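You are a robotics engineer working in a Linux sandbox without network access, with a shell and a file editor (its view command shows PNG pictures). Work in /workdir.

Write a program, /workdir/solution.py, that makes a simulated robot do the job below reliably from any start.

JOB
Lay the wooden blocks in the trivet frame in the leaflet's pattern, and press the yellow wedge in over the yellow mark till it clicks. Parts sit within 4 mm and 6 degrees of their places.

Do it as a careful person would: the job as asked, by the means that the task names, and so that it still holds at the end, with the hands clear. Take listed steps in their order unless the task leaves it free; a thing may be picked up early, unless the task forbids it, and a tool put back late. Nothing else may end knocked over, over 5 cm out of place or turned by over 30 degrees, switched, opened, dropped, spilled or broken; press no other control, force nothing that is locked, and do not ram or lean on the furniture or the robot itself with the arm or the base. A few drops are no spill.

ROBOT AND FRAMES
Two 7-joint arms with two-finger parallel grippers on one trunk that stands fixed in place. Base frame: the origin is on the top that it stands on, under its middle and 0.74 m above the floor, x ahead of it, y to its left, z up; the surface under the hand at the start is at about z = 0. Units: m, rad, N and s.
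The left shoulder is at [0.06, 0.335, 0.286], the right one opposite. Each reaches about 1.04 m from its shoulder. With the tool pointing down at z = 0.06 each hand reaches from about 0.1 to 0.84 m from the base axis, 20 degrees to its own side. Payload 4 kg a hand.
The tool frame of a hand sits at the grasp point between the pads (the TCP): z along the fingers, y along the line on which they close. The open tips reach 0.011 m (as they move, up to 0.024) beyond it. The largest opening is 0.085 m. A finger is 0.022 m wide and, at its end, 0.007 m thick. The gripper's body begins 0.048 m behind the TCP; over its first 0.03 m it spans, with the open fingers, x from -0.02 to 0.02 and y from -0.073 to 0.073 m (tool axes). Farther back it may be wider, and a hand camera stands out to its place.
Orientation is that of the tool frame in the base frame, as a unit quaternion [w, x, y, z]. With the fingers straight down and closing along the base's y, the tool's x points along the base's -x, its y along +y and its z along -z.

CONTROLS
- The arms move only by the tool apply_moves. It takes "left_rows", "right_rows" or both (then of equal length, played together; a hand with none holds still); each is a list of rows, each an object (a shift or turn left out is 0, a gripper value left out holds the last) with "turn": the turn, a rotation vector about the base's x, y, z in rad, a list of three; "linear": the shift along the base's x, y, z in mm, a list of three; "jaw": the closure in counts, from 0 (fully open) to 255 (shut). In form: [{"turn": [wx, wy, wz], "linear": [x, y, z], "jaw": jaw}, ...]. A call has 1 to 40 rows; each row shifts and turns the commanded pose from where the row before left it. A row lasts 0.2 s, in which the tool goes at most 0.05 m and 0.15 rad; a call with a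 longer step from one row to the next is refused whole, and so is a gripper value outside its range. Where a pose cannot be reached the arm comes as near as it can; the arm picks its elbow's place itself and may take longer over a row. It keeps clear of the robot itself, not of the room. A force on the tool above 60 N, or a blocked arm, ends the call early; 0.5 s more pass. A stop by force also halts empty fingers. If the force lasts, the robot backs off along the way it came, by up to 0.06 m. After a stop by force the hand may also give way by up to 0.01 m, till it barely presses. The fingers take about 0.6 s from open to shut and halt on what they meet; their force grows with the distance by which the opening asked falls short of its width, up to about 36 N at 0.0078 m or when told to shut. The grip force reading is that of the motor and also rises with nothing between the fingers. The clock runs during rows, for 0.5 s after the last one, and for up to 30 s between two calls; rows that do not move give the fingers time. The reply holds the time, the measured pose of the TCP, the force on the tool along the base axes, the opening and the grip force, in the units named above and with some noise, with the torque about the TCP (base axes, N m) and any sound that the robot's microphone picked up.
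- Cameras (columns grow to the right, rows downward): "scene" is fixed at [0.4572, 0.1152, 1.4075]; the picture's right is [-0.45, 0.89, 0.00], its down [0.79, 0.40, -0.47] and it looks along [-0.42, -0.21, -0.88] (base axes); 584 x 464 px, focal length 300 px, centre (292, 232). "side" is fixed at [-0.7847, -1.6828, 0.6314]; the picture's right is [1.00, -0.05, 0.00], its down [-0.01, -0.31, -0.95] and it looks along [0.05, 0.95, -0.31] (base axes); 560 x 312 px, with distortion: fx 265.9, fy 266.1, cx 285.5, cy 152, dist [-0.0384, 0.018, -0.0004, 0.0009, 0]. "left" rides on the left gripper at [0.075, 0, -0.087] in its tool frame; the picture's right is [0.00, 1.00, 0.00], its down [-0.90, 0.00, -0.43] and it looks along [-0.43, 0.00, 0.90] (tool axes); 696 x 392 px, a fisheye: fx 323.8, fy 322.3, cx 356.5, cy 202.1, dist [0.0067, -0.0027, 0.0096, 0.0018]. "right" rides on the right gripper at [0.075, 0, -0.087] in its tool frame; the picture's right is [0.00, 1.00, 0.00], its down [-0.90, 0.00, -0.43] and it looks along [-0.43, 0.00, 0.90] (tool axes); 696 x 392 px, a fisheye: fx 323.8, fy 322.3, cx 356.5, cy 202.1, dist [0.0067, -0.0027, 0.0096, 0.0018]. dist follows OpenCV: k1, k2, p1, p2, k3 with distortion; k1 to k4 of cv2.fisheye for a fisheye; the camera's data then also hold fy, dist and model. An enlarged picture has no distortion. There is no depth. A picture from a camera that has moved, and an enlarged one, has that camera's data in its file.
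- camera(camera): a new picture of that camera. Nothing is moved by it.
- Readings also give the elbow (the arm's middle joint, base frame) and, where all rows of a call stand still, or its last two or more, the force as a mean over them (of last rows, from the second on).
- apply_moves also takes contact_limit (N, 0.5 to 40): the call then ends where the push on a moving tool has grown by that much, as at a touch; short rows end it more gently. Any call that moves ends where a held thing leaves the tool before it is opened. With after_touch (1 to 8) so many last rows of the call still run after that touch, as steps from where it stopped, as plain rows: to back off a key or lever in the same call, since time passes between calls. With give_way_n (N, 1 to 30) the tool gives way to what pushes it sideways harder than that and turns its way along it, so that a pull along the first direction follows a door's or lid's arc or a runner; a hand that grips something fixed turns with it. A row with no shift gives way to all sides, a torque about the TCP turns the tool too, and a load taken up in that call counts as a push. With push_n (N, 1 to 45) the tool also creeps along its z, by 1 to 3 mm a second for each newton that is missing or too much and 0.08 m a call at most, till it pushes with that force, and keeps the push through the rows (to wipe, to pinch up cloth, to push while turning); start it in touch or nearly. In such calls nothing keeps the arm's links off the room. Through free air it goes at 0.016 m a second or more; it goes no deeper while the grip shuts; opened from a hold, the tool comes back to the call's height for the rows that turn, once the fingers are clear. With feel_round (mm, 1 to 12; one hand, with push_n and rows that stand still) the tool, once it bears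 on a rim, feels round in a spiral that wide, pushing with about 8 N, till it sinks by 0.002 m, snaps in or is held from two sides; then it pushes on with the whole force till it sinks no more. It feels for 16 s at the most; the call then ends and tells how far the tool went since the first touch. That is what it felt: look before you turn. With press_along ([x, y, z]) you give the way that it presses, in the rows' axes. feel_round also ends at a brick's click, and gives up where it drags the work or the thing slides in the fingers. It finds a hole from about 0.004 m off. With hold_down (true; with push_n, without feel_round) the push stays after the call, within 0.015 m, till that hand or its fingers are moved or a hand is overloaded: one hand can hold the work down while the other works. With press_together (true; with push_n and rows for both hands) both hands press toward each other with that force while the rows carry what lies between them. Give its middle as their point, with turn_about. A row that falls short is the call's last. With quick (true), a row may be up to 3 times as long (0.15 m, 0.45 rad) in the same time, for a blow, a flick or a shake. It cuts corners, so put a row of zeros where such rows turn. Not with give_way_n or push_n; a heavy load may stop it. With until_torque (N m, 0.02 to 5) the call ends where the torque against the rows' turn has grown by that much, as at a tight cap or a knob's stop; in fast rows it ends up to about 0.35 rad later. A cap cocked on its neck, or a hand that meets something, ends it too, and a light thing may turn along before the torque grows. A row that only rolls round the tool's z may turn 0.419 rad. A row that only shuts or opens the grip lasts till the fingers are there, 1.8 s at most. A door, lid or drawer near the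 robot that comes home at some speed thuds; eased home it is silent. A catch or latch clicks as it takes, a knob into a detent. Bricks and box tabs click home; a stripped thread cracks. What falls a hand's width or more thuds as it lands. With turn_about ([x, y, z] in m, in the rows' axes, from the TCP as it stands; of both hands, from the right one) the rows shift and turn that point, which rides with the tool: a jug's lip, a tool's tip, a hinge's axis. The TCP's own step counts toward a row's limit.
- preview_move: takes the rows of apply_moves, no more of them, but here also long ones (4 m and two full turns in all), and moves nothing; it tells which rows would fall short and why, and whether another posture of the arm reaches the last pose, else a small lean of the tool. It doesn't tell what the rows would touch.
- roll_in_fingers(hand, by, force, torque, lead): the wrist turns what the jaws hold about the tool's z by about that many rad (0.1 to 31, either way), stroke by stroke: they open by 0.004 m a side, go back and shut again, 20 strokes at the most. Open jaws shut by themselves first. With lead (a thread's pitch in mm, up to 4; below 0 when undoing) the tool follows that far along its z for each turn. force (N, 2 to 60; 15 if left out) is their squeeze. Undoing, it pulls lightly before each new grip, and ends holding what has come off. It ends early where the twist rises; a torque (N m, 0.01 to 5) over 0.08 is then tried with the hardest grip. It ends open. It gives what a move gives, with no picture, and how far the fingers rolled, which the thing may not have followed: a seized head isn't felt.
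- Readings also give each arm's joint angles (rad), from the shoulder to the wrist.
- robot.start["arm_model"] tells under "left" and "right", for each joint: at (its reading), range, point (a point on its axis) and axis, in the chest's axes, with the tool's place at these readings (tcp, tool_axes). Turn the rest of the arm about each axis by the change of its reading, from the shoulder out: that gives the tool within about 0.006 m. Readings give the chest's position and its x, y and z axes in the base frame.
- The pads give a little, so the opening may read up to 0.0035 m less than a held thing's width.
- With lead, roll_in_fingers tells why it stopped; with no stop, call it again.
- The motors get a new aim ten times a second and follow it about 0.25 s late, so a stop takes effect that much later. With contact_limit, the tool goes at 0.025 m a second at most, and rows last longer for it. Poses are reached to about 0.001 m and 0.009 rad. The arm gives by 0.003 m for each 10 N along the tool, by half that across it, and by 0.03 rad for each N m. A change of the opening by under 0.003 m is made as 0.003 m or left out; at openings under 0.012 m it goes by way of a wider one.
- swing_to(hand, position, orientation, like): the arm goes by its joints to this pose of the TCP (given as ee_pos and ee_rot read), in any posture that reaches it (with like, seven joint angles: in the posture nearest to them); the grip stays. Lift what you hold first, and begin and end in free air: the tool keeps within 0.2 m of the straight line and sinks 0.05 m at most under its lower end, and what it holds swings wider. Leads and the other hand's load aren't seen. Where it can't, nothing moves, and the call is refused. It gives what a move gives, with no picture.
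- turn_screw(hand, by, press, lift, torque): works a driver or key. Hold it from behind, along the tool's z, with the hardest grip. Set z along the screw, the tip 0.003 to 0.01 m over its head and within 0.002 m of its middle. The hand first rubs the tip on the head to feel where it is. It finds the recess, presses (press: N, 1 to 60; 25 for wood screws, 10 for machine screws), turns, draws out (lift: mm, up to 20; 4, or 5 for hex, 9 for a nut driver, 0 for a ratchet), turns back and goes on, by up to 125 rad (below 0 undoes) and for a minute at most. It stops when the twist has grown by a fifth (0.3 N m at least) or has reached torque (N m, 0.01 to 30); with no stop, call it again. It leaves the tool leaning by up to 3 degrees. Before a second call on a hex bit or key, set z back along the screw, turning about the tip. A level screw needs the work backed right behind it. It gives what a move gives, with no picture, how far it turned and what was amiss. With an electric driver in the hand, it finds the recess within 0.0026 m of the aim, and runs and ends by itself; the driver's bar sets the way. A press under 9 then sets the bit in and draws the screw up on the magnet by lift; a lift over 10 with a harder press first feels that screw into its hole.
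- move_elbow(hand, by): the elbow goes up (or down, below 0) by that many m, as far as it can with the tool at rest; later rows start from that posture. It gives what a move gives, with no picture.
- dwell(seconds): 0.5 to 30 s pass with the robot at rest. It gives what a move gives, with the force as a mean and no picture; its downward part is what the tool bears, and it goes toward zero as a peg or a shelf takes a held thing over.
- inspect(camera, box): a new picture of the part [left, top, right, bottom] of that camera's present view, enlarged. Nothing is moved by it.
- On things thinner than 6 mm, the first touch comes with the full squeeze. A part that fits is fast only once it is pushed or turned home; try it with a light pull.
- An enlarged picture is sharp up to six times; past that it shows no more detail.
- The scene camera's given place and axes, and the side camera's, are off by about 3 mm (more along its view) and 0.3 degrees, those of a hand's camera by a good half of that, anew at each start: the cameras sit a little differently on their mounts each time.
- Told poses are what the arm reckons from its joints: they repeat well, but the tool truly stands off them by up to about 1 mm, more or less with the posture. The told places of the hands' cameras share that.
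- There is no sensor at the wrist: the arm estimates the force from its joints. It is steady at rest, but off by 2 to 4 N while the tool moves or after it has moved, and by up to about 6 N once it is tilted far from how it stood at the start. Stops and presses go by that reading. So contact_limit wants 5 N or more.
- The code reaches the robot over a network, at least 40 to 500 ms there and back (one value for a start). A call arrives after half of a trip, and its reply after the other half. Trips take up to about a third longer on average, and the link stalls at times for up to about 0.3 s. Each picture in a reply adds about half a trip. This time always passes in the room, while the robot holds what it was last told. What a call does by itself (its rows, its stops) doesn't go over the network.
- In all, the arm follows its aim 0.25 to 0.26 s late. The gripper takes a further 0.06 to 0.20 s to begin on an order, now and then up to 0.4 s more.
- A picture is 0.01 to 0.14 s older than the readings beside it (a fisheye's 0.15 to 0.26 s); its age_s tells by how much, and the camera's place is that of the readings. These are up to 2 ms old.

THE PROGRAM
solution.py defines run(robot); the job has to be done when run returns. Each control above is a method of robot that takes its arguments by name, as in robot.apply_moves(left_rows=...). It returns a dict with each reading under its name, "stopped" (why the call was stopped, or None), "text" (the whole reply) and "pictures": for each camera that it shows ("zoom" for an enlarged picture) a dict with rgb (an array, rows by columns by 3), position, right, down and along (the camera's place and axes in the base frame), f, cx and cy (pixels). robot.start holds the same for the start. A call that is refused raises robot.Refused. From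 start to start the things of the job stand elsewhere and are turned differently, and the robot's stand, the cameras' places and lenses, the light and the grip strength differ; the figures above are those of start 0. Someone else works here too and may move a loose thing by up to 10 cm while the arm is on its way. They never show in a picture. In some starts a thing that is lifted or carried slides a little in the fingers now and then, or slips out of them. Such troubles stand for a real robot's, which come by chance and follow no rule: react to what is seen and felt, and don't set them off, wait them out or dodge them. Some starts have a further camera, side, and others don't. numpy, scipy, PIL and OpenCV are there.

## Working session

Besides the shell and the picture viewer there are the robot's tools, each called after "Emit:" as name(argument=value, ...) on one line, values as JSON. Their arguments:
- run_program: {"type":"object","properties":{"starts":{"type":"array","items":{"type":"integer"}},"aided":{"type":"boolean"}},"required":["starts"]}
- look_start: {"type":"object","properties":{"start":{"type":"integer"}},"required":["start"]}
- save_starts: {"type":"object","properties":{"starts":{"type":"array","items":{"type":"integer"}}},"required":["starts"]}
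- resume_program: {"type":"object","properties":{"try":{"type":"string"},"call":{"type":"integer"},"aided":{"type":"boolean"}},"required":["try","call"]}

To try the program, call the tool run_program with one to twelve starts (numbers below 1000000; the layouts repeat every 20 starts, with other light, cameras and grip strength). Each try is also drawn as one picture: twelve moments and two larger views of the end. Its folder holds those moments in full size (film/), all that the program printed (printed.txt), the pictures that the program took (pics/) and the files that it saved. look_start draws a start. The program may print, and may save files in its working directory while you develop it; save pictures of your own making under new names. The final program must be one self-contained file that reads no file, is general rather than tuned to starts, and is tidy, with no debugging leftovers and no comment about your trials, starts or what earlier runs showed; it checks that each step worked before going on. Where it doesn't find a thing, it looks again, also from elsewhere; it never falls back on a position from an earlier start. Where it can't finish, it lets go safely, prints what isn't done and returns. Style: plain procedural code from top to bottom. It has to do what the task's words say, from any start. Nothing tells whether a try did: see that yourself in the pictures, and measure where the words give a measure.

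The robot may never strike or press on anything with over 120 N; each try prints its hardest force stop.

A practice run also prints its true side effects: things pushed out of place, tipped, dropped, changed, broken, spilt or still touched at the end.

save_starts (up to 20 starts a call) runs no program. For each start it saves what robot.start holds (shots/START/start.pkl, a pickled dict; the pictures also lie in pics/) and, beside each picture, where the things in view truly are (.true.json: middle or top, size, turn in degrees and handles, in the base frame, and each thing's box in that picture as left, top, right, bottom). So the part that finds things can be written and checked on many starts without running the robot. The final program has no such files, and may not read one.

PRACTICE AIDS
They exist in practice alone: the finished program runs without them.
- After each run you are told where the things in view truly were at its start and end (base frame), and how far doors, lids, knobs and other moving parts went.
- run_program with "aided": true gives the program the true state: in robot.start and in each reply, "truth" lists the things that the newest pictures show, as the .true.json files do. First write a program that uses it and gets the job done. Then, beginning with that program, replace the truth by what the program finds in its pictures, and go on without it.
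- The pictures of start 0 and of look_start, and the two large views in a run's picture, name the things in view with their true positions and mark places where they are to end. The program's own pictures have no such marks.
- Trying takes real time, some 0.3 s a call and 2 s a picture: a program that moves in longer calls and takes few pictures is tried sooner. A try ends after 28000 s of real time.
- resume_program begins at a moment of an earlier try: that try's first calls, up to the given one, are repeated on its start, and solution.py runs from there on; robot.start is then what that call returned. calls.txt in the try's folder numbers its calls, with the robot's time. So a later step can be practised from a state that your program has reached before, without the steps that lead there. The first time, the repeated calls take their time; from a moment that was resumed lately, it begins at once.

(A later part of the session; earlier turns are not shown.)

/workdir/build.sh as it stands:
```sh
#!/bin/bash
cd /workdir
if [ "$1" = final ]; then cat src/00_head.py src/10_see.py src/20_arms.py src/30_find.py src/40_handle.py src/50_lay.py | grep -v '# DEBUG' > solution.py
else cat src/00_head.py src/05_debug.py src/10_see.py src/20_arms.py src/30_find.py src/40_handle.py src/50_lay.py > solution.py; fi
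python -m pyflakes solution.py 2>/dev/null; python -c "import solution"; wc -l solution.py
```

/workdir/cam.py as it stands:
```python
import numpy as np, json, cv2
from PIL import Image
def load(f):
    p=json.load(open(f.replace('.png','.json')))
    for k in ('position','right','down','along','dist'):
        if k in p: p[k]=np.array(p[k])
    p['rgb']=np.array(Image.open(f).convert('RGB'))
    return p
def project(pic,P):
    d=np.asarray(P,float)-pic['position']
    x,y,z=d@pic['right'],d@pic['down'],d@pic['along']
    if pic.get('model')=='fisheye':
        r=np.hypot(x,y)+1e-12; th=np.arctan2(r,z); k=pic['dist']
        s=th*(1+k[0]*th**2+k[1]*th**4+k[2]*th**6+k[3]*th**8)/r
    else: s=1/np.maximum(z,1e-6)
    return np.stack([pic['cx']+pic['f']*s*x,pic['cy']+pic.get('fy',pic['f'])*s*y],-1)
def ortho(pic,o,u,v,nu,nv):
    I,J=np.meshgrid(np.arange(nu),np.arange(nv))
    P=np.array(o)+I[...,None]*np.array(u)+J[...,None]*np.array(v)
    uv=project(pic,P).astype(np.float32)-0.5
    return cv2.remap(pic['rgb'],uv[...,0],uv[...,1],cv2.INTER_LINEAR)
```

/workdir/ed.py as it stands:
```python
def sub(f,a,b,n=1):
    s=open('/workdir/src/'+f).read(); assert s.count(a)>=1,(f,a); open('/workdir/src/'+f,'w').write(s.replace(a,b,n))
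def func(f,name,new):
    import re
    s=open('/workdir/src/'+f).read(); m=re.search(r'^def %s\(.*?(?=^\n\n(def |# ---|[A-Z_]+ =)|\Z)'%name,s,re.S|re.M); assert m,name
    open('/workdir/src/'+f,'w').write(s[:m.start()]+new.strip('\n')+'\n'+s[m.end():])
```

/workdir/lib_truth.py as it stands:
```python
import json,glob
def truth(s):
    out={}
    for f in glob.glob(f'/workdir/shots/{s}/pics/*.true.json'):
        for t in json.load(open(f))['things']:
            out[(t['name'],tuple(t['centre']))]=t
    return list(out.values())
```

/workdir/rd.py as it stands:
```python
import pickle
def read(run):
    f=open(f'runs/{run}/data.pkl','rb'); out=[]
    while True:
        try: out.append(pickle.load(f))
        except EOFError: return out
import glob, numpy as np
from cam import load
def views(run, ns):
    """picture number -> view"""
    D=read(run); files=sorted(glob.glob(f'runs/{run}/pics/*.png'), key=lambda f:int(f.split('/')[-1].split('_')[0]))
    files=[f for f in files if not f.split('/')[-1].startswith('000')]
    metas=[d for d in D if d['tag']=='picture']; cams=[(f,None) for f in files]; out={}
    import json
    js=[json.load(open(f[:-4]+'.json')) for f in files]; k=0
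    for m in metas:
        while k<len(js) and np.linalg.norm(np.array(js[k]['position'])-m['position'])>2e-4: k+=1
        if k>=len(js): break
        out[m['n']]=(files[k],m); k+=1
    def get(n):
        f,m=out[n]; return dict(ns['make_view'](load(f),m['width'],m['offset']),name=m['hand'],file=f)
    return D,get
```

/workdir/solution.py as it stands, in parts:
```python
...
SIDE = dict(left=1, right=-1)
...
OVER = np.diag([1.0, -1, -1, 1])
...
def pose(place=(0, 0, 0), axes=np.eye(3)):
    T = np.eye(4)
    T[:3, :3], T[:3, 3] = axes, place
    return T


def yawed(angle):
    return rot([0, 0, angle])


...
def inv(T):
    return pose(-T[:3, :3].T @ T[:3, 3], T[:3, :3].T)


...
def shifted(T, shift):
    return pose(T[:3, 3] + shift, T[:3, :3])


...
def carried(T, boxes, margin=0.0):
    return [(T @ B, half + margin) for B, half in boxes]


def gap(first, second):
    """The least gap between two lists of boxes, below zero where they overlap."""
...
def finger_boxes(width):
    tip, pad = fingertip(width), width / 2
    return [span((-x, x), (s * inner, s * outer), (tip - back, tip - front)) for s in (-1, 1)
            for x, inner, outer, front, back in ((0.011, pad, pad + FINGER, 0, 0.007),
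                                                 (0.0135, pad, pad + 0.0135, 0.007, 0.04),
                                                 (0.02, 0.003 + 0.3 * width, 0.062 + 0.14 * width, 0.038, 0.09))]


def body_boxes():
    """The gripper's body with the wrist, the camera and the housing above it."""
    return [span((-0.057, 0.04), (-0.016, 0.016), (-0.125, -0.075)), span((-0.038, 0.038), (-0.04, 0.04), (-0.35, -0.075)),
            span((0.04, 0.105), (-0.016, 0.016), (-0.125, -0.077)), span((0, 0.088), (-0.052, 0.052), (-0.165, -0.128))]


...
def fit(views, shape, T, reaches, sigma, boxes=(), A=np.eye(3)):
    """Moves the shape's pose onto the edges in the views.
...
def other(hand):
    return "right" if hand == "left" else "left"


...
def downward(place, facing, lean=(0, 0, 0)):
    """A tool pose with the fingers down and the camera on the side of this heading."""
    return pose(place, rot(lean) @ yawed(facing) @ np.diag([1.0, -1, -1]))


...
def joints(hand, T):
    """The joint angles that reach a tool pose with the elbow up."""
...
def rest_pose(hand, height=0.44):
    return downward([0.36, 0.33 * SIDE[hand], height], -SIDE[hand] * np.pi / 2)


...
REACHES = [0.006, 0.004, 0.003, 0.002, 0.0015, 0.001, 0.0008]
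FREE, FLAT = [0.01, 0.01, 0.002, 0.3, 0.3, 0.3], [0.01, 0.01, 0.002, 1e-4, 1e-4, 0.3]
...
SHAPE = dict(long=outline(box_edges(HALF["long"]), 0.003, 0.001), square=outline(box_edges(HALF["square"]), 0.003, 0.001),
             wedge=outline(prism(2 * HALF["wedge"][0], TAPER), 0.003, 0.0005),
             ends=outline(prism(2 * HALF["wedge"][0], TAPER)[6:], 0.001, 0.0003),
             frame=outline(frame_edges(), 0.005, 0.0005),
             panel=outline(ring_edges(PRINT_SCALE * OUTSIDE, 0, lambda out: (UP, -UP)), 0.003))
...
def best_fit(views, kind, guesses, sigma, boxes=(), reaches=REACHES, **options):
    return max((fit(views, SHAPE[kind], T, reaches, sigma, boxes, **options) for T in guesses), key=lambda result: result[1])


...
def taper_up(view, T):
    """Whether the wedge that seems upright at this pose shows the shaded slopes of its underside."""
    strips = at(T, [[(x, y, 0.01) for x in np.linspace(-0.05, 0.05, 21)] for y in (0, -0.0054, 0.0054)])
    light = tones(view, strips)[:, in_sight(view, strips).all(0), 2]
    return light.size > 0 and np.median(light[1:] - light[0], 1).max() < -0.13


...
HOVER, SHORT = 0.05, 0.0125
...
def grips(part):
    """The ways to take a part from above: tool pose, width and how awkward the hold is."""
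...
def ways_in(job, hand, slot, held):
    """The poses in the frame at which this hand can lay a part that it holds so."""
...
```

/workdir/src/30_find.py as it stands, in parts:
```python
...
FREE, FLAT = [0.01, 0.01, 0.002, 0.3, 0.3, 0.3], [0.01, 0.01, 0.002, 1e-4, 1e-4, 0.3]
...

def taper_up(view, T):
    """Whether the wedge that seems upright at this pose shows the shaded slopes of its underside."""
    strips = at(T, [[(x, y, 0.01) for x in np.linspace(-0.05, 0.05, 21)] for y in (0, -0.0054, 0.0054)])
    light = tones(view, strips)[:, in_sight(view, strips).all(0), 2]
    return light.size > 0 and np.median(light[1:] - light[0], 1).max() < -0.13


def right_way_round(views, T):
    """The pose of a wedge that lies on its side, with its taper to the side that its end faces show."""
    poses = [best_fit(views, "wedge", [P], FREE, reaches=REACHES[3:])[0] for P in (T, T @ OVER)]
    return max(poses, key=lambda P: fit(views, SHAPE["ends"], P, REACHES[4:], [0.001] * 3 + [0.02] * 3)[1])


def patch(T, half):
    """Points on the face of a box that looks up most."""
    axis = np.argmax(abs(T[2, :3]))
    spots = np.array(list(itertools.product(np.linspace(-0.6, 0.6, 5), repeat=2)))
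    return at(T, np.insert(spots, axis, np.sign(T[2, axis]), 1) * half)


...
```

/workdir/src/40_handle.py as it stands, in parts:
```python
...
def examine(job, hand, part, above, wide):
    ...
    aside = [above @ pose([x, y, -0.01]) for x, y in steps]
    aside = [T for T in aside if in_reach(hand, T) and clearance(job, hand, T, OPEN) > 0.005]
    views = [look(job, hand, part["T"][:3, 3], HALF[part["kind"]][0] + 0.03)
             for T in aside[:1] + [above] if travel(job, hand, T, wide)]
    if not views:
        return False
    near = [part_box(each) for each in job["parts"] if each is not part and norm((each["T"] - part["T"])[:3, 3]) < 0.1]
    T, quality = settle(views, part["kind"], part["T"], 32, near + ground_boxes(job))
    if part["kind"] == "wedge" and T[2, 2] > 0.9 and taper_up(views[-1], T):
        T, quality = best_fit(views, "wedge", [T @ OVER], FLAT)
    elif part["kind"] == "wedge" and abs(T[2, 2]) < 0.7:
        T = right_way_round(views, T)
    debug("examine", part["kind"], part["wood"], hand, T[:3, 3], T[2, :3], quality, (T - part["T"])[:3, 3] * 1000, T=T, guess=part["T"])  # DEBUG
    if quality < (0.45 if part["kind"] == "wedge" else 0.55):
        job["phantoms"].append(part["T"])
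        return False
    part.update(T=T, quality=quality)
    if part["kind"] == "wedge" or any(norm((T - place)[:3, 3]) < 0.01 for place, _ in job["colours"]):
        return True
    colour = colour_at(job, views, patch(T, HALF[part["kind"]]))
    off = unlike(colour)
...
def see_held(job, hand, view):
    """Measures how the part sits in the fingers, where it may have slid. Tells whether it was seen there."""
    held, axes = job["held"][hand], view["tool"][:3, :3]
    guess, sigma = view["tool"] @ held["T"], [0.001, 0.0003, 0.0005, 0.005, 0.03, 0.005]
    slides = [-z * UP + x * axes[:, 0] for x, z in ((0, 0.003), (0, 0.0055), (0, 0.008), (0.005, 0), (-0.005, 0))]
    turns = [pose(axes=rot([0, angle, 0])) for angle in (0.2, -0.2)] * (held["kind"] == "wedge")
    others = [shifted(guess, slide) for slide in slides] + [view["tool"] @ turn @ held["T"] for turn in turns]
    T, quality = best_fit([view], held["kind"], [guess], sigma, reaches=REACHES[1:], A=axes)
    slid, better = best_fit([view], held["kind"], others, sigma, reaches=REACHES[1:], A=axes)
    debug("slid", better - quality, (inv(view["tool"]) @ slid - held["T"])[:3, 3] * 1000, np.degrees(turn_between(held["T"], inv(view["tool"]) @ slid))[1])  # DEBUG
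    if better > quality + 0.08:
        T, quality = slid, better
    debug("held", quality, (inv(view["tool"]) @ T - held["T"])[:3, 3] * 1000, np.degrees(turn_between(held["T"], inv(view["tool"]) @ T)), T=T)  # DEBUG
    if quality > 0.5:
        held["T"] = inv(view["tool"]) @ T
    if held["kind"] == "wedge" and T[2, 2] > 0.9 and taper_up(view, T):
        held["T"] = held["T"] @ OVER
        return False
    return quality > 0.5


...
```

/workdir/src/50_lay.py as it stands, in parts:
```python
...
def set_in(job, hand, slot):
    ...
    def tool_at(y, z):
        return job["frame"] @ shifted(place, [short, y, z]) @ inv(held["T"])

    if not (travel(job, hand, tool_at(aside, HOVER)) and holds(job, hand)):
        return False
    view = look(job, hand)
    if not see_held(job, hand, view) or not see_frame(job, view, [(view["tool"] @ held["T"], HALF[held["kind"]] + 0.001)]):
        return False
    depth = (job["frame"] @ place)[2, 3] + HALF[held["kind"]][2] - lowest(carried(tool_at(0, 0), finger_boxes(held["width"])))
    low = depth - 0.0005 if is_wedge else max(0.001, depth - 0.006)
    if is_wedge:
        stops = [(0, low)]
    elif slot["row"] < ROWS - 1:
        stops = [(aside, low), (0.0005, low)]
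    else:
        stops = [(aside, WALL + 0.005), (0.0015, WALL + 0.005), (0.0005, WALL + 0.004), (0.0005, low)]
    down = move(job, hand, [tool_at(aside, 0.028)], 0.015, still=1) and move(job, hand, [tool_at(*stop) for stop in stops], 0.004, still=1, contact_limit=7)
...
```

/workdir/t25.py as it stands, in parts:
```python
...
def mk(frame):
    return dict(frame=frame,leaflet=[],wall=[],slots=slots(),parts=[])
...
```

```bash
cd /workdir; grep -n "wedge" -A2 runs/017_start31/log.txt | head -20 | cut -c1-170; cat t10.py; cat > t32.py <<'E'
from solution import *
from rd import *
np.set_printoptions(precision=3,suppress=True,linewidth=190)
D,get=views('017_start31',globals())
E=[d for d in D if d['tag']=='examine' and d['n']==96][0]; vs=[get(95),get(96)]
E2=[d for d in D if d['tag']=='examine' and d['n']==98][0]
print(E['T'],E2['T'])
for G in (E['T'],E['T']@OVER,E2['T'],E2['T']@OVER):
    for re in (REACHES[3:],REACHES[1:],REACHES):
        P,q=best_fit(vs,'wedge',[G],FREE,reaches=re)
        print(P[:3,3],P[2,:3],q,fit(vs,SHAPE['ends'],P,REACHES[4:],[.001]*3+[.02]*3)[1])
E
python t32.py
```

```text
225:806 p96 examine wedge yellow left [0.488 0.097 0.021] [-0.001 0.997 -0.072] 0.626 [0.4 -1.5 -2.5]
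226:806 p96 plan left wedge yellow 0.742 True [-0.070 0.019 -0.997]
227:813 p98 examine wedge yellow left [0.489 0.100 0.018] [-0.000 1.000 -0.000] 0.714 [0.5 2.8 -3.8]
228-820 p98 grip 0.0212 [-0.648 -0.582 0.052]
229-842 p99 offer 0.938 [0.731 -0.253 -0.429] [0.5 -1.2 -0.5]
from solution import *
from rd import *; from dbg import crop; from mont import mont
import sys
np.set_printoptions(precision=2,suppress=True,linewidth=150)
D,get=views(sys.argv[1],globals())
ims=[]
for a in sys.argv[2:]:
    n,tag,kind=(a.split(':')+['',''])[:3]; n=int(n); v=get(n)
    if not tag: ims.append(v['rgb']); continue
    T=[d for d in D if d['tag']==tag and d['n']==n][-1]['T']
    h=dict(frame=200,wedge=150).get(kind,85) if 'dist' in v else v['rgb'].shape[0]/2
    ims.append(crop(globals(),v,SHAPE[kind],T,h,255/h))
mont(ims,'/tmp/a.png',3,460)
[[ 0.279  0.07   0.958  0.488]
 [ 0.96  -0.019 -0.278  0.097]
 [-0.001  0.997 -0.072  0.021]
 [ 0.     0.     0.     1.   ]] [[ 0.278  0.     0.961  0.489]
 [ 0.961  0.    -0.278  0.1  ]
 [-0.     1.    -0.     0.018]
 [ 0.     0.     0.     1.   ]]
[0.488 0.097 0.021] [-0.001  0.998 -0.07 ] 0.6953514219594464 0.4995620926668531
[0.488 0.097 0.021] [-0.001  0.998 -0.07 ] 0.6951555269531343 0.4987504163590906
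[0.488 0.097 0.021] [-0.001  0.998 -0.07 ] 0.6952519448532354 0.4986033731959612
[0.489 0.099 0.018] [ 0.002 -0.996  0.085] 0.6484749356543318 0.6579897729940455
[0.489 0.1   0.018] [ 0.002 -0.997  0.082] 0.6637976719143912 0.6299698227078103
[0.489 0.1   0.018] [-0.003 -0.997  0.083] 0.6639654008396009 0.6553888908894576
[0.488 0.097 0.021] [-0.001  0.998 -0.07 ] 0.6957177795767459 0.5003155409468479
[0.488 0.097 0.021] [-0.001  0.999 -0.046] 0.6853254969616825 0.5037454748269113
[0.488 0.097 0.021] [-0.     0.999 -0.046] 0.6855471743940295 0.5044001504622867
[0.489 0.1   0.018] [ 0.003 -0.996  0.084] 0.66554146018516 0.6278712350401794
[0.489 0.1   0.017] [ 0.    -0.996  0.085] 0.6665773952658582 0.6544755333504165
[0.489 0.1   0.017] [ 0.001 -0.996  0.085] 0.6666539918110403 0.6547186203132611
```

```bash
cd /workdir; cat > t33.py <<'E'
from solution import *
from rd import *
import glob,sys,os
from multiprocessing import Pool
np.set_printoptions(precision=2,suppress=True,linewidth=190)
ENDS=SHAPE['ends']
def one(run):
    out=[]
    L=open(f'runs/{run}/log.txt').read().split('\n')
    ns=[(int(l.split()[1][1:]),l.split()[2]) for l in L if 'examine wedge' in l or ' offer ' in l]
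    if not ns: return out
    n0=ns[0][0]
    ns+=[(int(l.split()[1][1:]),'held') for l in L if ' held ' in l and 'reply' not in l and int(l.split()[1][1:])>n0]
    D,get=views(run,globals())
    for n,tag in sorted(ns)[:12]:
        try:
            E=[d for d in D if d['tag']==tag and d['n']==n][0]; vs=[get(n-1),get(n)] if tag=='examine' else [get(n)]
        except Exception as e: continue
        T=E['T']
        if tag=='examine' and abs(T[2,2])<.7: continue
        r=[]
        for G in (T,T@OVER):
            P,q=best_fit(vs,'wedge',[G],FREE if tag=='examine' else [.002]*3+[.03]*3,reaches=REACHES[3:])
            P2,q2=fit(vs,ENDS,P,REACHES[4:],[.001]*3+[.02]*3)
            r.append([q,q2])
        r=np.array(r)
        out.append(f'{tag:8s}{run} {n:3d} {T[2,:3].round(1)} {r[0]} diff {r[0]-r[1]} {taper_up(vs[-1],T) if T[2,2]>.9 else ""}')
    return out
if __name__=='__main__':
    runs=[os.path.basename(r) for r in sorted(glob.glob('runs/01[6-9]_*')+glob.glob('runs/020_*')) if os.path.exists(r+'/log.txt')]
    with Pool(2) as p:
        o=sum(p.map(one,runs),[])
    for l in sorted(o): print(l)
E
python t33.py
```

```text
examine 016_start22  90 [0. 0. 1.] [0.93 0.75] diff [0.31 0.09] False
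examine 017_start27  94 [0. 0. 1.] [0.85 0.81] diff [0.48 0.19] False
examine 017_start34  98 [-0.  0.  1.] [0.8 0.8] diff [0.49 0.18] False
examine 017_start39 132 [-0.  0.  1.] [0.86 0.92] diff [0.48 0.29] False
examine 017_start39 143 [-0.  0.  1.] [0.87 0.89] diff [0.46 0.23] False
examine 018_start40 156 [ 0. -0.  1.] [0.8  0.61] diff [ 0.06 -0.27] True
examine 018_start49 217 [ 0. -0.  1.] [0.92 0.92] diff [0.33 0.26] False
examine 018_start49 228 [-0.2  0.3  0.9] [0.75 0.34] diff [ 0.2  -0.06] False
examine 019_start40   2 [ 0. -0. -1.] [0.79 0.66] diff [-0. -0.] 
examine 020_start54 189 [-0.  0.  1.] [0.9  0.91] diff [0.56 0.27] False
examine 020_start54 208 [-0. -0.  1.] [0.84 0.86] diff [0.5  0.25] False
examine 020_start73 191 [0. 0. 1.] [0.77 0.81] diff [0.36 0.24] False
examine 020_start79 147 [0. 0. 1.] [0.79 0.88] diff [0.38 0.24] False
held    016_start22  91 [0. 0. 1.] [0.88 0.77] diff [0.49 0.09] False
held    016_start25 163 [ 0. -0.  1.] [0.85 0.9 ] diff [0.45 0.32] False
held    016_start35 159 [0. 0. 1.] [0.87 0.89] diff [0.52 0.32] False
held    016_start36 266 [0. 0. 1.] [0.89 0.94] diff [0.52 0.31] False
held    017_start21 245 [-0. -0.  1.] [0.88 0.89] diff [0.47 0.25] False
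held    017_start24  98 [-0.1 -0.   1. ] [0.9  0.95] diff [0.42 0.49] False
held    017_start26 106 [-0.  0.  1.] [0.84 0.95] diff [0.31 0.38] False
held    017_start27  95 [-0.  0.  1.] [0.88 0.89] diff [0.41 0.24] False
held    017_start28 102 [-0. -0.  1.] [0.62 0.71] diff [0.23 0.34] False
held    017_start30  99 [ 0. -0.  1.] [0.84 0.91] diff [0.42 0.29] False
held    017_start31 100 [-0.  0.  1.] [0.79 0.9 ] diff [0.38 0.34] False
held    017_start34  99 [ 0. -0.  1.] [0.87 0.89] diff [0.48 0.15] False
held    017_start38 101 [-0.  0.  1.] [0.78 0.86] diff [0.39 0.23] False
held    017_start39 133 [-0. -0.  1.] [0.86 0.91] diff [0.33 0.25] False
held    017_start39 134 [-0. -0.  1.] [0.9  0.88] diff [0.53 0.2 ] False
held    017_start39 144 [-0. -0.  1.] [0.91 0.91] diff [0.43 0.27] False
held    018_start40 157 [ 0. -0.  1.] [0.83 0.61] diff [-0.03 -0.22] True
held    018_start41 164 [ 0. -0.  1.] [0.84 0.86] diff [0.44 0.28] False
held    018_start49 218 [ 0. -0.  1.] [0.86 0.79] diff [0.53 0.15] False
held    018_start77 236 [0.1 0.  1. ] [0.84 0.9 ] diff [0.49 0.32] False
held    020_start54 220 [-0. -0.  1.] [0.85 0.9 ] diff [0.47 0.31] False
held    020_start55 117 [0. 0. 1.] [0.85 0.88] diff [0.47 0.31] False
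held    020_start58 194 [-0.  0.  1.] [0.85 0.94] diff [0.36 0.43] False
held    020_start73 192 [ 0. -0.  1.] [0.87 0.89] diff [0.39 0.27] False
held    020_start76 219 [-0.  0.  1.] [0.83 0.56] diff [ 0.26 -0.13] False
held    020_start79 148 [-0.  0.  1.] [0.88 0.9 ] diff [0.36 0.2 ] False
offer   016_start25 162 [0.  0.7 0.7] [0.82 0.89] diff [0.39 0.31] 
offer   016_start35 158 [ 0.  -0.7  0.7] [0.86 0.88] diff [0.41 0.25] 
offer   016_start36 265 [-0.   0.7  0.7] [0.8  0.89] diff [0.27 0.23] 
offer   017_start21 244 [-0.   0.7  0.7] [0.83 0.88] diff [0.39 0.16] 
offer   017_start24  97 [0.  0.7 0.7] [0.85 0.86] diff [0.39 0.11] 
offer   017_start26 105 [ 0.  -0.7  0.7] [0.83 0.86] diff [0.38 0.15] 
offer   017_start28 101 [0.  0.7 0.7] [0.8  0.69] diff [0.39 0.17] 
offer   017_start30  98 [-0.   0.7  0.7] [0.87 0.94] diff [0.43 0.15] 
offer   017_start31  99 [0.  0.7 0.7] [0.85 0.92] diff [0.36 0.18] 
offer   017_start38 100 [ 0.  -0.7  0.7] [0.85 0.85] diff [0.41 0.18] 
offer   018_start40 146 [-0.  -0.7  0.7] [0.83 0.69] diff [ 0.25 -0.04] 
offer   018_start41 163 [-0.   0.7  0.7] [0.82 0.88] diff [0.36 0.29] 
offer   018_start49 197 [-0.  -0.7  0.7] [0.86 0.91] diff [0.4  0.24] 
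offer   018_start77 235 [-0.   0.7  0.7] [0.85 0.84] diff [0.42 0.23] 
offer   019_start40   3 [-0.   0.7 -0.7] [0.72 0.85] diff [0.02 0.03] 
offer   019_start40   4 [-0.   0.7  0.7] [0.86 0.93] diff [0.44 0.21] 
offer   019_start40  15 [0.  0.7 0.7] [0.85 0.92] diff [0.4  0.22] 
offer   020_start54 219 [ 0.  -0.7  0.7] [0.88 0.94] diff [0.41 0.27] 
offer   020_start55 116 [-0.  -0.7  0.7] [0.87 0.86] diff [0.45 0.16] 
offer   020_start58 193 [ 0.  -0.7  0.7] [0.81 0.86] diff [0.36 0.32] 
offer   020_start76 197 [0.  0.7 0.7] [0.86 0.91] diff [0.43 0.17] 
offer   020_start76 218 [0.  0.7 0.7] [0.84 0.76] diff [ 0.07 -0.1 ] 
```

```bash
cd /workdir; python - <<'E'
from ed import *
import re
s=open('src/30_find.py').read()
a=s.index('def taper_up'); b=s.index('def patch(')
s=s[:a]+'''def turned_over(views, T):
    """The wedge's pose with its taper the other way, if its end faces show it so; else None."""
    poses = [best_fit(views, "wedge", [P], FREE, reaches=REACHES[3:])[0] for P in (T, T @ OVER)]
    given, over = (best_fit(views, "ends", [P], [0.001] * 3 + [0.02] * 3, reaches=REACHES[4:])[1] for P in poses)
    return poses[1] if over > max(given + 0.05, 0.6) else None


'''+s[b:]
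open('src/30_find.py','w').write(s)
sub('40_handle.py','''    if part["kind"] == "wedge" and T[2, 2] > 0.9 and taper_up(views[-1], T):
        T, quality = best_fit(views, "wedge", [T @ OVER], FLAT)
    elif part["kind"] == "wedge" and abs(T[2, 2]) < 0.7:
        T = right_way_round(views, T)
''','''    if part["kind"] == "wedge" and (over := turned_over(views, T)) is not None:
        T = over
''')
sub('40_handle.py','''    if held["kind"] == "wedge" and T[2, 2] > 0.9 and taper_up(view, T):''','''    if held["kind"] == "wedge" and turned_over([view], T) is not None:''')
E
./build.sh; python --version; sed -e 's/FREE if tag==.examine. else \[.002\]\*3+\[.03\]\*3/FREE/; s/{taper_up(vs\[-1\],T) if T\[2,2\]>.9 else ""}/{turned_over(vs,T) is not None}/; s/if tag==.examine. and abs(T\[2,2\])<.7: continue/pass/' t33.py > t34.py; python t34.py > /tmp/o.txt; grep True /tmp/o.txt; awk '{print}' /tmp/o.txt | grep -c .; grep held /tmp/o.txt | cut -c1-110
```

```text
1526 solution.py
Python 3.13.15
examine 017_start31  96 [-0.   1.  -0.1] [0.7 0.5] diff [ 0.05 -0.16] True
examine 018_start40 156 [ 0. -0.  1.] [0.8  0.61] diff [ 0.06 -0.27] True
examine 020_start76 217 [-0.3  0.9 -0.1] [0.73 0.7 ] diff [-0.08 -0.22] True
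held    018_start40 157 [ 0. -0.  1.] [0.83 0.61] diff [-0.01 -0.21] True
held    020_start76 219 [-0.  0.  1.] [0.84 0.58] diff [ 0.28 -0.11] True
93
held    016_start22  91 [0. 0. 1.] [0.88 0.78] diff [0.4  0.17] False
held    016_start25 163 [ 0. -0.  1.] [0.85 0.9 ] diff [0.34 0.24] False
held    016_start35 159 [0. 0. 1.] [0.88 0.89] diff [0.34 0.22] False
held    016_start36 266 [0. 0. 1.] [0.89 0.94] diff [0.5 0.3] False
held    017_start21 245 [-0. -0.  1.] [0.88 0.89] diff [0.34 0.21] False
held    017_start24  98 [-0.1 -0.   1. ] [0.9  0.95] diff [0.41 0.46] False
held    017_start26 106 [-0.  0.  1.] [0.84 0.95] diff [0.29 0.41] False
held    017_start27  95 [-0.  0.  1.] [0.89 0.91] diff [0.36 0.27] False
held    017_start28 102 [-0. -0.  1.] [0.62 0.71] diff [0.22 0.34] False
held    017_start30  99 [ 0. -0.  1.] [0.84 0.9 ] diff [0.4  0.31] False
held    017_start31 100 [-0.  0.  1.] [0.79 0.88] diff [0.41 0.34] False
held    017_start34  99 [ 0. -0.  1.] [0.87 0.89] diff [0.41 0.3 ] False
held    017_start38 101 [-0.  0.  1.] [0.79 0.87] diff [0.4  0.25] False
held    017_start39 133 [-0. -0.  1.] [0.87 0.92] diff [0.32 0.31] False
held    017_start39 134 [-0. -0.  1.] [0.91 0.88] diff [0.51 0.27] False
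held    017_start39 144 [-0. -0.  1.] [0.93 0.93] diff [0.42 0.34] False
held    018_start40 157 [ 0. -0.  1.] [0.83 0.61] diff [-0.01 -0.21] True
held    018_start41 164 [ 0. -0.  1.] [0.85 0.86] diff [0.34 0.22] False
held    018_start49 218 [ 0. -0.  1.] [0.85 0.8 ] diff [0.36 0.13] False
held    018_start77 236 [0.1 0.  1. ] [0.85 0.88] diff [0.42 0.23] False
held    020_start54 220 [-0. -0.  1.] [0.85 0.9 ] diff [0.44 0.41] False
held    020_start55 117 [0. 0. 1.] [0.86 0.88] diff [0.44 0.31] False
held    020_start58 194 [-0.  0.  1.] [0.85 0.94] diff [0.38 0.41] False
held    020_start73 192 [ 0. -0.  1.] [0.87 0.89] diff [0.31 0.26] False
held    020_start76 219 [-0.  0.  1.] [0.84 0.58] diff [ 0.28 -0.11] True
held    020_start79 148 [-0.  0.  1.] [0.89 0.9 ] diff [0.38 0.31] False
```

```bash
cd /workdir; python - <<'E'
from ed import *
sub('40_handle.py','''    if held["kind"] == "wedge" and turned_over([view], T) is not None:
        held["T"] = held["T"] @ OVER
        return False
''','')
sub('50_lay.py','''    depth = (job["frame"] @ place)''','''    if is_wedge and turned_over([view], view["tool"] @ held["T"]) is not None:
        held["T"] = held["T"] @ OVER
        return False
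    depth = (job["frame"] @ place)''')
E
./build.sh; head -90 runs/020_start62/log.txt | cut -c1-170; ls runs/020_start62 runs/020_start62/film
```

```text
1526 solution.py
11 p1 end 0.568
55 p11 survey 8 15 [0.231 -0.195 0.019]
55 p11 state 0 54.60
55 p11 plan left long walnut 0.875 0 [0.000 0.000 -1.000]
81 p13 examine long walnut left [0.479 -0.092 0.020] [0.000 0.000 1.000] 0.861 [-0.216 0.874 -0.254]
81 p13 colour [0.3 0.2 -1.4] [7.4 4.0 0.9]
88 p13 grip 0.06 [-0.498 0.373 0.820]
91 p13 FORCED drop long walnut 0.045 19 29
98 p13 lost left 0
98 p13 FAILED step
129 p21 survey 8 15 [0.230 -0.195 0.018]
129 p21 state 0 129.10
129 p21 plan left long walnut 4.11 0 [-0.000 -0.000 -1.000]
157 p23 examine long walnut left [0.253 -0.242 0.030] [0.000 0.000 1.000] 0.777 [-1.1 -0.5 0.3]
157 p23 colour [0.273 0.183 -0.939] [4.6 3.3 0.8]
165 p23 grip 0.0595 [0.522 -0.820 0.572]
167 p23 FORCED drop long walnut 0.045 23 33
175 p23 lost left 0
175 p23 FAILED step
209 p31 survey 8 15 [0.230 -0.195 0.019]
209 p31 state 0 209.30
209 p31 plan left long walnut 4.75 0 [-0.000 -0.000 -1.000]
235 p33 examine long walnut left [0.217 -0.258 0.030] [0.000 0.000 1.000] 0.776 [-0.3 0.2 3.1]
235 p33 colour [0.3 0.2 -1.0] [5.2 3.5 0.6]
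243 p33 grip 0.06 [-0.567 0.681 0.778]
252 p34 slid 0.315 [-1.5 -0.1 3.3] -0.738
252 p34 held 0.856 [-1.5 -0.1 3.3] [0.008 -0.738 -0.005]
252 p34 frame 0.822 [0.580 -0.338 0.929] [0.112 -0.078 0.044]
257 p34 down 5.54 True [0.3 -1.6 -1.2]
265 p34 push True [-0.1 -1.3 -1.1] 0
268 p35 frame 0.82 [0.154 -0.095 -0.097] [0.037 -0.108 -0.064]
268 p35 slot 0.581 [0.3 0.2 -1.3] [1.0 -1.5] 0
268 p35 state 1 267.80
268 p35 plan left long maple 0.218 0 [0.125 -0.059 -0.990]
275 p37 examine long maple left [0.398 0.034 0.022] [0.000 0.000 1.000] 0.852 [-2.1 -0.1 5.2]
275 p37 colour [0.133 0.332 0.154] [0.8 5.9 5.3]
283 p37 grip 0.0595 [1.1 -0.2 0.6]
292 p38 slid -0.0123 [2.2 -0.0 0.2] -1.82
292 p38 held 0.946 [2.0 -0.0 0.5] [-0.1 -1.8 0.1]
292 p38 frame 0.831 [-1.0 -0.1 -0.1] [0.047 -0.081 -0.126]
296 p38 down 8.81 True [-0.320 -0.088 -0.039]
304 p38 push True [-0.144 0.741 0.149] 0
307 p39 frame 0.863 [0.174 -0.127 0.133] [0.051 -0.062 0.037]
307 p39 slot 0.701 [0.145 0.364 0.121] [1.5 1.0] 0
307 p39 state 2 307.20
307 p39 plan left long cherry 0.183 0 [0.000 0.000 -1.000]
315 p41 examine long cherry left [0.396 0.217 0.021] [-0.000 0.000 1.000] 0.835 [-0.0 1.1 -0.2]
315 p41 colour [0.8 0.5 -1.1] [10.7 0.7 9.1]
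322 p41 grip 0.06 [-1.1 0.2 1.5]
329 p42 slid -0.0308 [0.385 -0.225 -0.057] -1.48
329 p42 held 0.869 [0.078 -0.265 0.316] [-0.1 -1.6 0.2]
329 p42 frame 0.852 [-0.334 -0.205 -0.308] [-0.026 -0.031 0.058]
334 p42 down 8.01 True [0.546 -0.982 0.068]
341 p42 push True [0.765 0.935 0.366] 0
345 p43 frame 0.883 [-0.013 0.192 0.080] [-0.000 -0.008 -0.081]
345 p43 slot 0.54 [0.824 0.444 -0.876] [2.0 1.0] 0
350 p43 push True [0.314 0.971 0.598] 0
353 p44 frame 0.869 [0.049 -0.020 0.001] [0.007 -0.016 0.012]
353 p44 slot 0.543 [0.823 0.420 -0.929] [0.517 0.991] -1
353 p44 state 3 353.00
353 p44 plan left square maple 0.29 0 [-0.136 0.084 -0.987]
361 p46 examine square maple left [0.257 0.312 0.021] [0.000 -0.000 1.000] 0.827 [0.854 -0.444 0.372]
361 p46 colour [0.149 0.333 0.087] [0.7 5.7 5.0]
370 p46 grip 0.0301 [-1.6 0.1 0.7]
377 p47 slid 0.017 [0.2 0.4 2.5] -0.0351
377 p47 held 0.764 [1.4 0.2 0.4] [-0.008 0.277 0.057]
383 p47 aside [0.359 -0.101 0.020]
385 p47 state 3 384.90
385 p47 plan left square maple 0.299 0 [0.009 0.004 -1.000]
391 p49 examine square maple left [0.359 -0.101 0.022] [-0.000 0.000 1.000] 0.871 [-0.1 -0.2 2.1]
391 p49 colour [0.133 0.334 0.175] [0.8 5.9 5.4]
397 p49 grip 0.0296 [-1.1 -1.3 0.6]
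405 p50 slid -0.0103 [2.0 -0.0 -0.4] -1.46
405 p50 held 0.911 [1.5 -0.0 0.1] [-0.0 -1.7 0.0]
405 p50 frame 0.852 [0.370 0.376 0.414] [0.034 0.043 0.072]
409 p50 down 9.1 True [0.1 -0.4 -1.0]
417 p50 push True [0.369 -0.794 -0.870] 0
418 p50 noroute left [0.240 -0.256 0.076] [0.249 -0.277 0.116]
418 p51 frame 0.843 [-0.337 -0.446 -0.030] [0.044 0.000 -0.036]
418 p51 slot 0.5 [0.157 0.378 0.017] [1.5 -0.5] 0
418 p51 state 4 418.40
418 p51 plan left long cherry 0.338 0 [0.000 -0.000 -1.000]
427 p53 examine long cherry left [0.394 0.116 0.021] [-0.000 -0.000 1.000] 0.847 [-0.065 0.654 0.304]
427 p53 colour [0.757 0.326 -0.663] [8.8 1.0 7.1]
434 p53 grip 0.06 [-0.524 0.636 -0.426]
442 p54 slid 0.00169 [1.5 0.0 -0.2] -1.64
442 p54 held 0.907 [1.3 0.0 0.0] [0.0 -1.7 -0.0]
442 p54 frame 0.842 [-0.019 0.053 0.109] [0.057 0.026 -0.049]
446 p54 down 10.4 True [0.5 -0.9 -1.5]
454 p54 push True [0.6 1.2 -1.0] 0
runs/020_start62:
calls.txt
data.pkl
film
film.png
log.txt
pics
printed.txt
solution.py
texts.txt

runs/020_start62/film:
00_0s.png
01_41s.png
02_98s.png
03_157s.png
04_226s.png
05_315s.png
06_393s.png
07_548s.png
08_771s.png
09_979s.png
10_1151s.png
11_1325s.png
```

```bash
cd /workdir; sed -n 90,170p runs/020_start62/log.txt | cut -c1-170; grep -c noroute runs/0{17,18,20}*/log.txt
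```

```text
454 p54 push True [0.6 1.2 -1.0] 0
459 p55 frame 0.857 [-0.006 0.073 -0.227] [-0.025 0.049 0.083]
459 p55 slot 0.536 [0.797 0.460 -0.757] [1.5 0.5] 0
459 p55 state 5 458.90
459 p55 plan right long walnut 4.05 1 [0.000 0.000 -1.000]
476 p57 examine long walnut right [0.338 -0.459 0.019] [-0.000 -0.000 1.000] 0.877 [0.377 -0.993 0.397]
476 p57 colour [0.102 0.029 -0.271] [3.3 2.5 1.8]
483 p57 grip 0.0296 [0.602 -0.979 -0.064]
489 p58 slid -0.0121 [0.693 -0.086 -0.304] -0.242
489 p58 held 0.93 [0.430 -0.088 -0.039] [-0.009 -0.204 -0.034]
496 p58 aside [0.361 -0.101 0.019]
497 p58 state 5 497.10
497 p58 plan left long walnut 0.989 0 [0.002 -0.002 -1.000]
512 p60 examine long walnut left [0.359 -0.100 0.020] [-0.000 -0.000 1.000] 0.874 [-1.7 1.2 1.8]
512 p60 colour [0.3 0.2 -1.1] [5.8 3.1 0.4]
519 p60 grip 0.0595 [-0.6 -0.1 1.1]
524 p61 slid -0.0436 [0.2 0.1 2.0] -0.131
524 p61 held 0.792 [1.0 -0.0 0.6] [0.0 2.7 -0.0]
524 p61 frame 0.776 [0.822 0.209 0.453] [-0.058 -0.050 -0.022]
529 p61 down 8.29 True [-0.011 -0.263 0.512]
536 p61 push True [0.041 0.833 0.916] 0
540 p62 frame 0.853 [0.015 -0.022 -0.185] [-0.017 -0.005 0.042]
540 p62 slot 0.561 [0.3 0.2 -1.3] [3.5 -0.9] 1
545 p62 push True [0.111 0.407 0.822] 0
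548 p63 frame 0.854 [-0.059 -0.058 -0.021] [-0.018 -0.020 -0.020]
548 p63 slot 0.572 [0.3 0.2 -1.1] [1.5 -0.5] 1
548 p63 state 6 547.80
548 p63 plan right square maple 10.2 1 [-0.475 0.064 -0.878]
561 p65 examine square maple right [0.154 -0.383 0.011] [0.000 0.000 1.000] 0.767 [1.9 0.2 1.9]
561 p65 colour [0.116 0.291 0.227] [1.3 5.5 5.1]
561 p65 FAILED step
596 p73 survey 8 9 [0.230 -0.195 0.018]
596 p73 state 6 595.50
596 p73 plan right square maple 9.81 1 [-0.476 0.060 -0.878]
617 p75 examine square maple right [0.154 -0.383 0.011] [-0.000 0.000 1.000] 0.796 [2.3 0.1 1.7]
617 p75 colour [0.121 0.294 0.266] [1.2 5.7 5.2]
617 p75 FAILED step
650 p83 survey 8 9 [0.231 -0.195 0.019]
650 p83 state 6 649.60
650 p83 plan right square maple 9.82 1 [-0.474 0.074 -0.878]
668 p85 examine square maple right [0.155 -0.383 0.011] [0.000 0.000 1.000] 0.782 [3.0 -0.0 1.7]
668 p85 colour [0.119 0.303 0.187] [1.2 5.6 5.1]
668 p85 FAILED step
701 p93 survey 8 9 [0.231 -0.195 0.019]
701 p93 state 6 701.40
701 p93 plan right square maple 9.81 1 [-0.475 0.065 -0.878]
720 p95 examine square maple right [0.154 -0.383 0.010] [0.000 0.000 1.000] 0.815 [2.0 0.2 1.2]
720 p95 colour [0.122 0.293 0.361] [1.3 6.1 5.5]
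720 p95 FAILED step
754 p103 survey 8 9 [0.230 -0.195 0.019]
754 p103 state 6 754.30
754 p103 plan right square maple 9.81 1 [-0.476 0.060 -0.878]
773 p105 examine square maple right [0.154 -0.383 0.011] [-0.000 0.000 1.000] 0.811 [2.5 0.2 1.7]
773 p105 colour [0.120 0.287 0.257] [1.3 5.6 5.1]
773 p105 FAILED step
805 p113 survey 8 9 [0.230 -0.195 0.019]
805 p113 state 6 805.00
805 p113 plan right square maple 9.85 1 [-0.475 0.067 -0.878]
822 p115 examine square maple right [0.155 -0.383 0.011] [-0.000 0.000 1.000] 0.803 [3.9 0.2 4.0]
822 p115 colour [0.118 0.289 0.237] [1.3 5.5 5.1]
822 p115 FAILED step
854 p123 survey 8 9 [0.231 -0.195 0.019]
854 p123 state 6 854.50
854 p123 plan right square maple 9.81 1 [-0.475 0.063 -0.878]
872 p125 examine square maple right [0.154 -0.383 0.011] [0.000 0.000 1.000] 0.833 [2.5 0.2 1.6]
872 p125 colour [0.110 0.283 0.297] [1.4 5.7 5.2]
872 p125 FAILED step
904 p133 survey 8 9 [0.230 -0.196 0.018]
904 p133 state 6 904.40
904 p133 plan right square maple 9.85 1 [-0.474 0.069 -0.878]
927 p135 examine square maple right [0.155 -0.383 0.011] [0.000 0.000 1.000] 0.824 [3.6 0.5 3.6]
927 p135 colour [0.114 0.289 0.370] [1.4 6.1 5.5]
927 p135 FAILED step
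961 p143 survey 8 9 [0.230 -0.195 0.019]
961 p143 state 6 960.90
961 p143 plan right square maple 9.83 1 [-0.475 0.068 -0.878]
987 p145 examine square maple right [0.154 -0.383 0.011] [-0.000 0.000 1.000] 0.811 [2.7 0.3 2.7]
987 p145 colour [0.117 0.279 0.294] [1.4 5.6 5.2]
987 p145 FAILED step
1019 p153 survey 8 9 [0.231 -0.195 0.019]
1019 p153 state 6 1018.90
runs/017_start21/log.txt:1
runs/017_start23/log.txt:1
runs/017_start24/log.txt:2
runs/017_start26/log.txt:2
runs/017_start27/log.txt:2
runs/017_start28/log.txt:1
runs/017_start30/log.txt:1
runs/017_start31/log.txt:2
runs/017_start34/log.txt:2
runs/017_start38/log.txt:1
runs/017_start39/log.txt:7
runs/017_start57/log.txt:1
runs/018_start40/log.txt:0
runs/018_start41/log.txt:0
runs/018_start42/log.txt:0
runs/018_start43/log.txt:0
runs/018_start45/log.txt:12
runs/018_start49/log.txt:0
runs/018_start53/log.txt:0
runs/018_start56/log.txt:0
runs/018_start59/log.txt:5
runs/018_start77/log.txt:0
runs/020_start46/log.txt:0
runs/020_start48/log.txt:0
runs/020_start54/log.txt:3
runs/020_start55/log.txt:0
runs/020_start58/log.txt:0
runs/020_start60/log.txt:0
runs/020_start62/log.txt:1
runs/020_start63/log.txt:0
runs/020_start65/log.txt:26
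runs/020_start73/log.txt:5
runs/020_start76/log.txt:0
runs/020_start79/log.txt:2
```

```bash
cd /workdir; cat t25.py; grep noroute runs/020_start{65,73,54,79}/log.txt | cut -c1-140 | sort -k4 | uniq -f2 | head -30
```

```text
# for every layout and slot: which hand can lay it, with what margin; also perturbed frames
from solution import *
from lib_truth import truth
import sys
np.set_printoptions(precision=2,suppress=True,linewidth=170)
def slots():
    out=[]
    for r,row in enumerate(('WMC','mCWm','cWMc','MCW')):
        c=0
        for ch in row:
            n=2 if ch.isupper() else 1
            out.append(slot_at(r,c,n,ch)); c+=n
    return out+[dict(kind="wedge", wood="yellow", row=None, filled=False,T=pose([INSIDE[0] - MARK / 2, 0, HALF["wedge"][2]], yawed(np.pi / 2)))]
def mk(frame):
    return dict(frame=frame,leaflet=[],wall=[],slots=slots(),parts=[])
def can(job,hand,slot):
    part=dict(kind=slot['kind'],T=pose([.3,0,.021]))
    for T,w,a in grips(part):
        if a>0: break
        if ways_in(job,hand,slot,inv(T)@part['T']): return True
    return False
if __name__=='__main__':
  for s in range(20):
    f=[t for t in truth(s) if 'frame' in t['name']][0]
    job=mk(pose([*f['centre'][:2],.018],yawed(np.radians(f['yaw']))))
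    print(s,f['centre'],f['yaw'],' '.join(('L' if can(job,'left',sl) else '-')+('R' if can(job,'right',sl) else '-') for sl in job['slots']))
runs/020_start65/log.txt:1555 p200 noroute left [0.233 -0.198 0.101] [0.310 0.460 0.310]
runs/020_start65/log.txt:690 p93 noroute left [0.294 -0.105 0.100] [0.310 0.460 0.310]
runs/020_start65/log.txt:808 p108 noroute left [0.294 -0.106 0.064] [0.310 0.460 0.310]
runs/020_start65/log.txt:1067 p139 noroute left [0.360 0.330 0.440] [0.310 0.460 0.310]
runs/020_start54/log.txt:1046 p134 noroute left [0.360 0.330 0.440] [0.370 0.500 0.200]
```

```bash
cd /workdir; cat > t35.py <<'E'
from t25 import *
import solution as S
for X in (0.36,0.41,0.45):
  S.rest_pose=lambda hand,height=0.44: downward([X,0.33*SIDE[hand],height],-SIDE[hand]*np.pi/2)
  print(X,joints('left',S.rest_pose('left')))
  for s in range(20):
    f=[t for t in truth(s) if 'frame' in t['name']][0]
    job=mk(pose([*f['centre'][:2],.018],yawed(np.radians(f['yaw']))))
    out=[]
    for sl in job['slots']:
        part=dict(kind=sl['kind'],T=pose([.3,0,.021])); best=-1
        for hand in SIDE:
            rest=carried(S.rest_pose(other(hand)),finger_boxes(.085)+body_boxes())
            for T,w,a in grips(part):
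                if a>0: break
                held=inv(T)@part['T']
                for P in ways_in(job,hand,sl,held):
                    g=gap(carried(job['frame']@shifted(P,[SHORT,0,HOVER+.012])@inv(held),finger_boxes(w)+body_boxes()),rest)-.008
                    if g<.02: out.append((hand[0],round(g*1000)))
    if out: print(s,f['centre'],sorted(set(out),key=lambda x:x[1])[:6])
E
python t35.py
```

```text
0.36 [ 0.02 -0.03  0.    1.46  0.    1.71  1.55]
2 [0.231, -0.196, 0.019] [('l', 9)]
0.41 [0.01 0.09 0.   1.34 0.   1.71 1.56]
0.45 [0.01 0.19 0.   1.22 0.   1.73 1.56]
```

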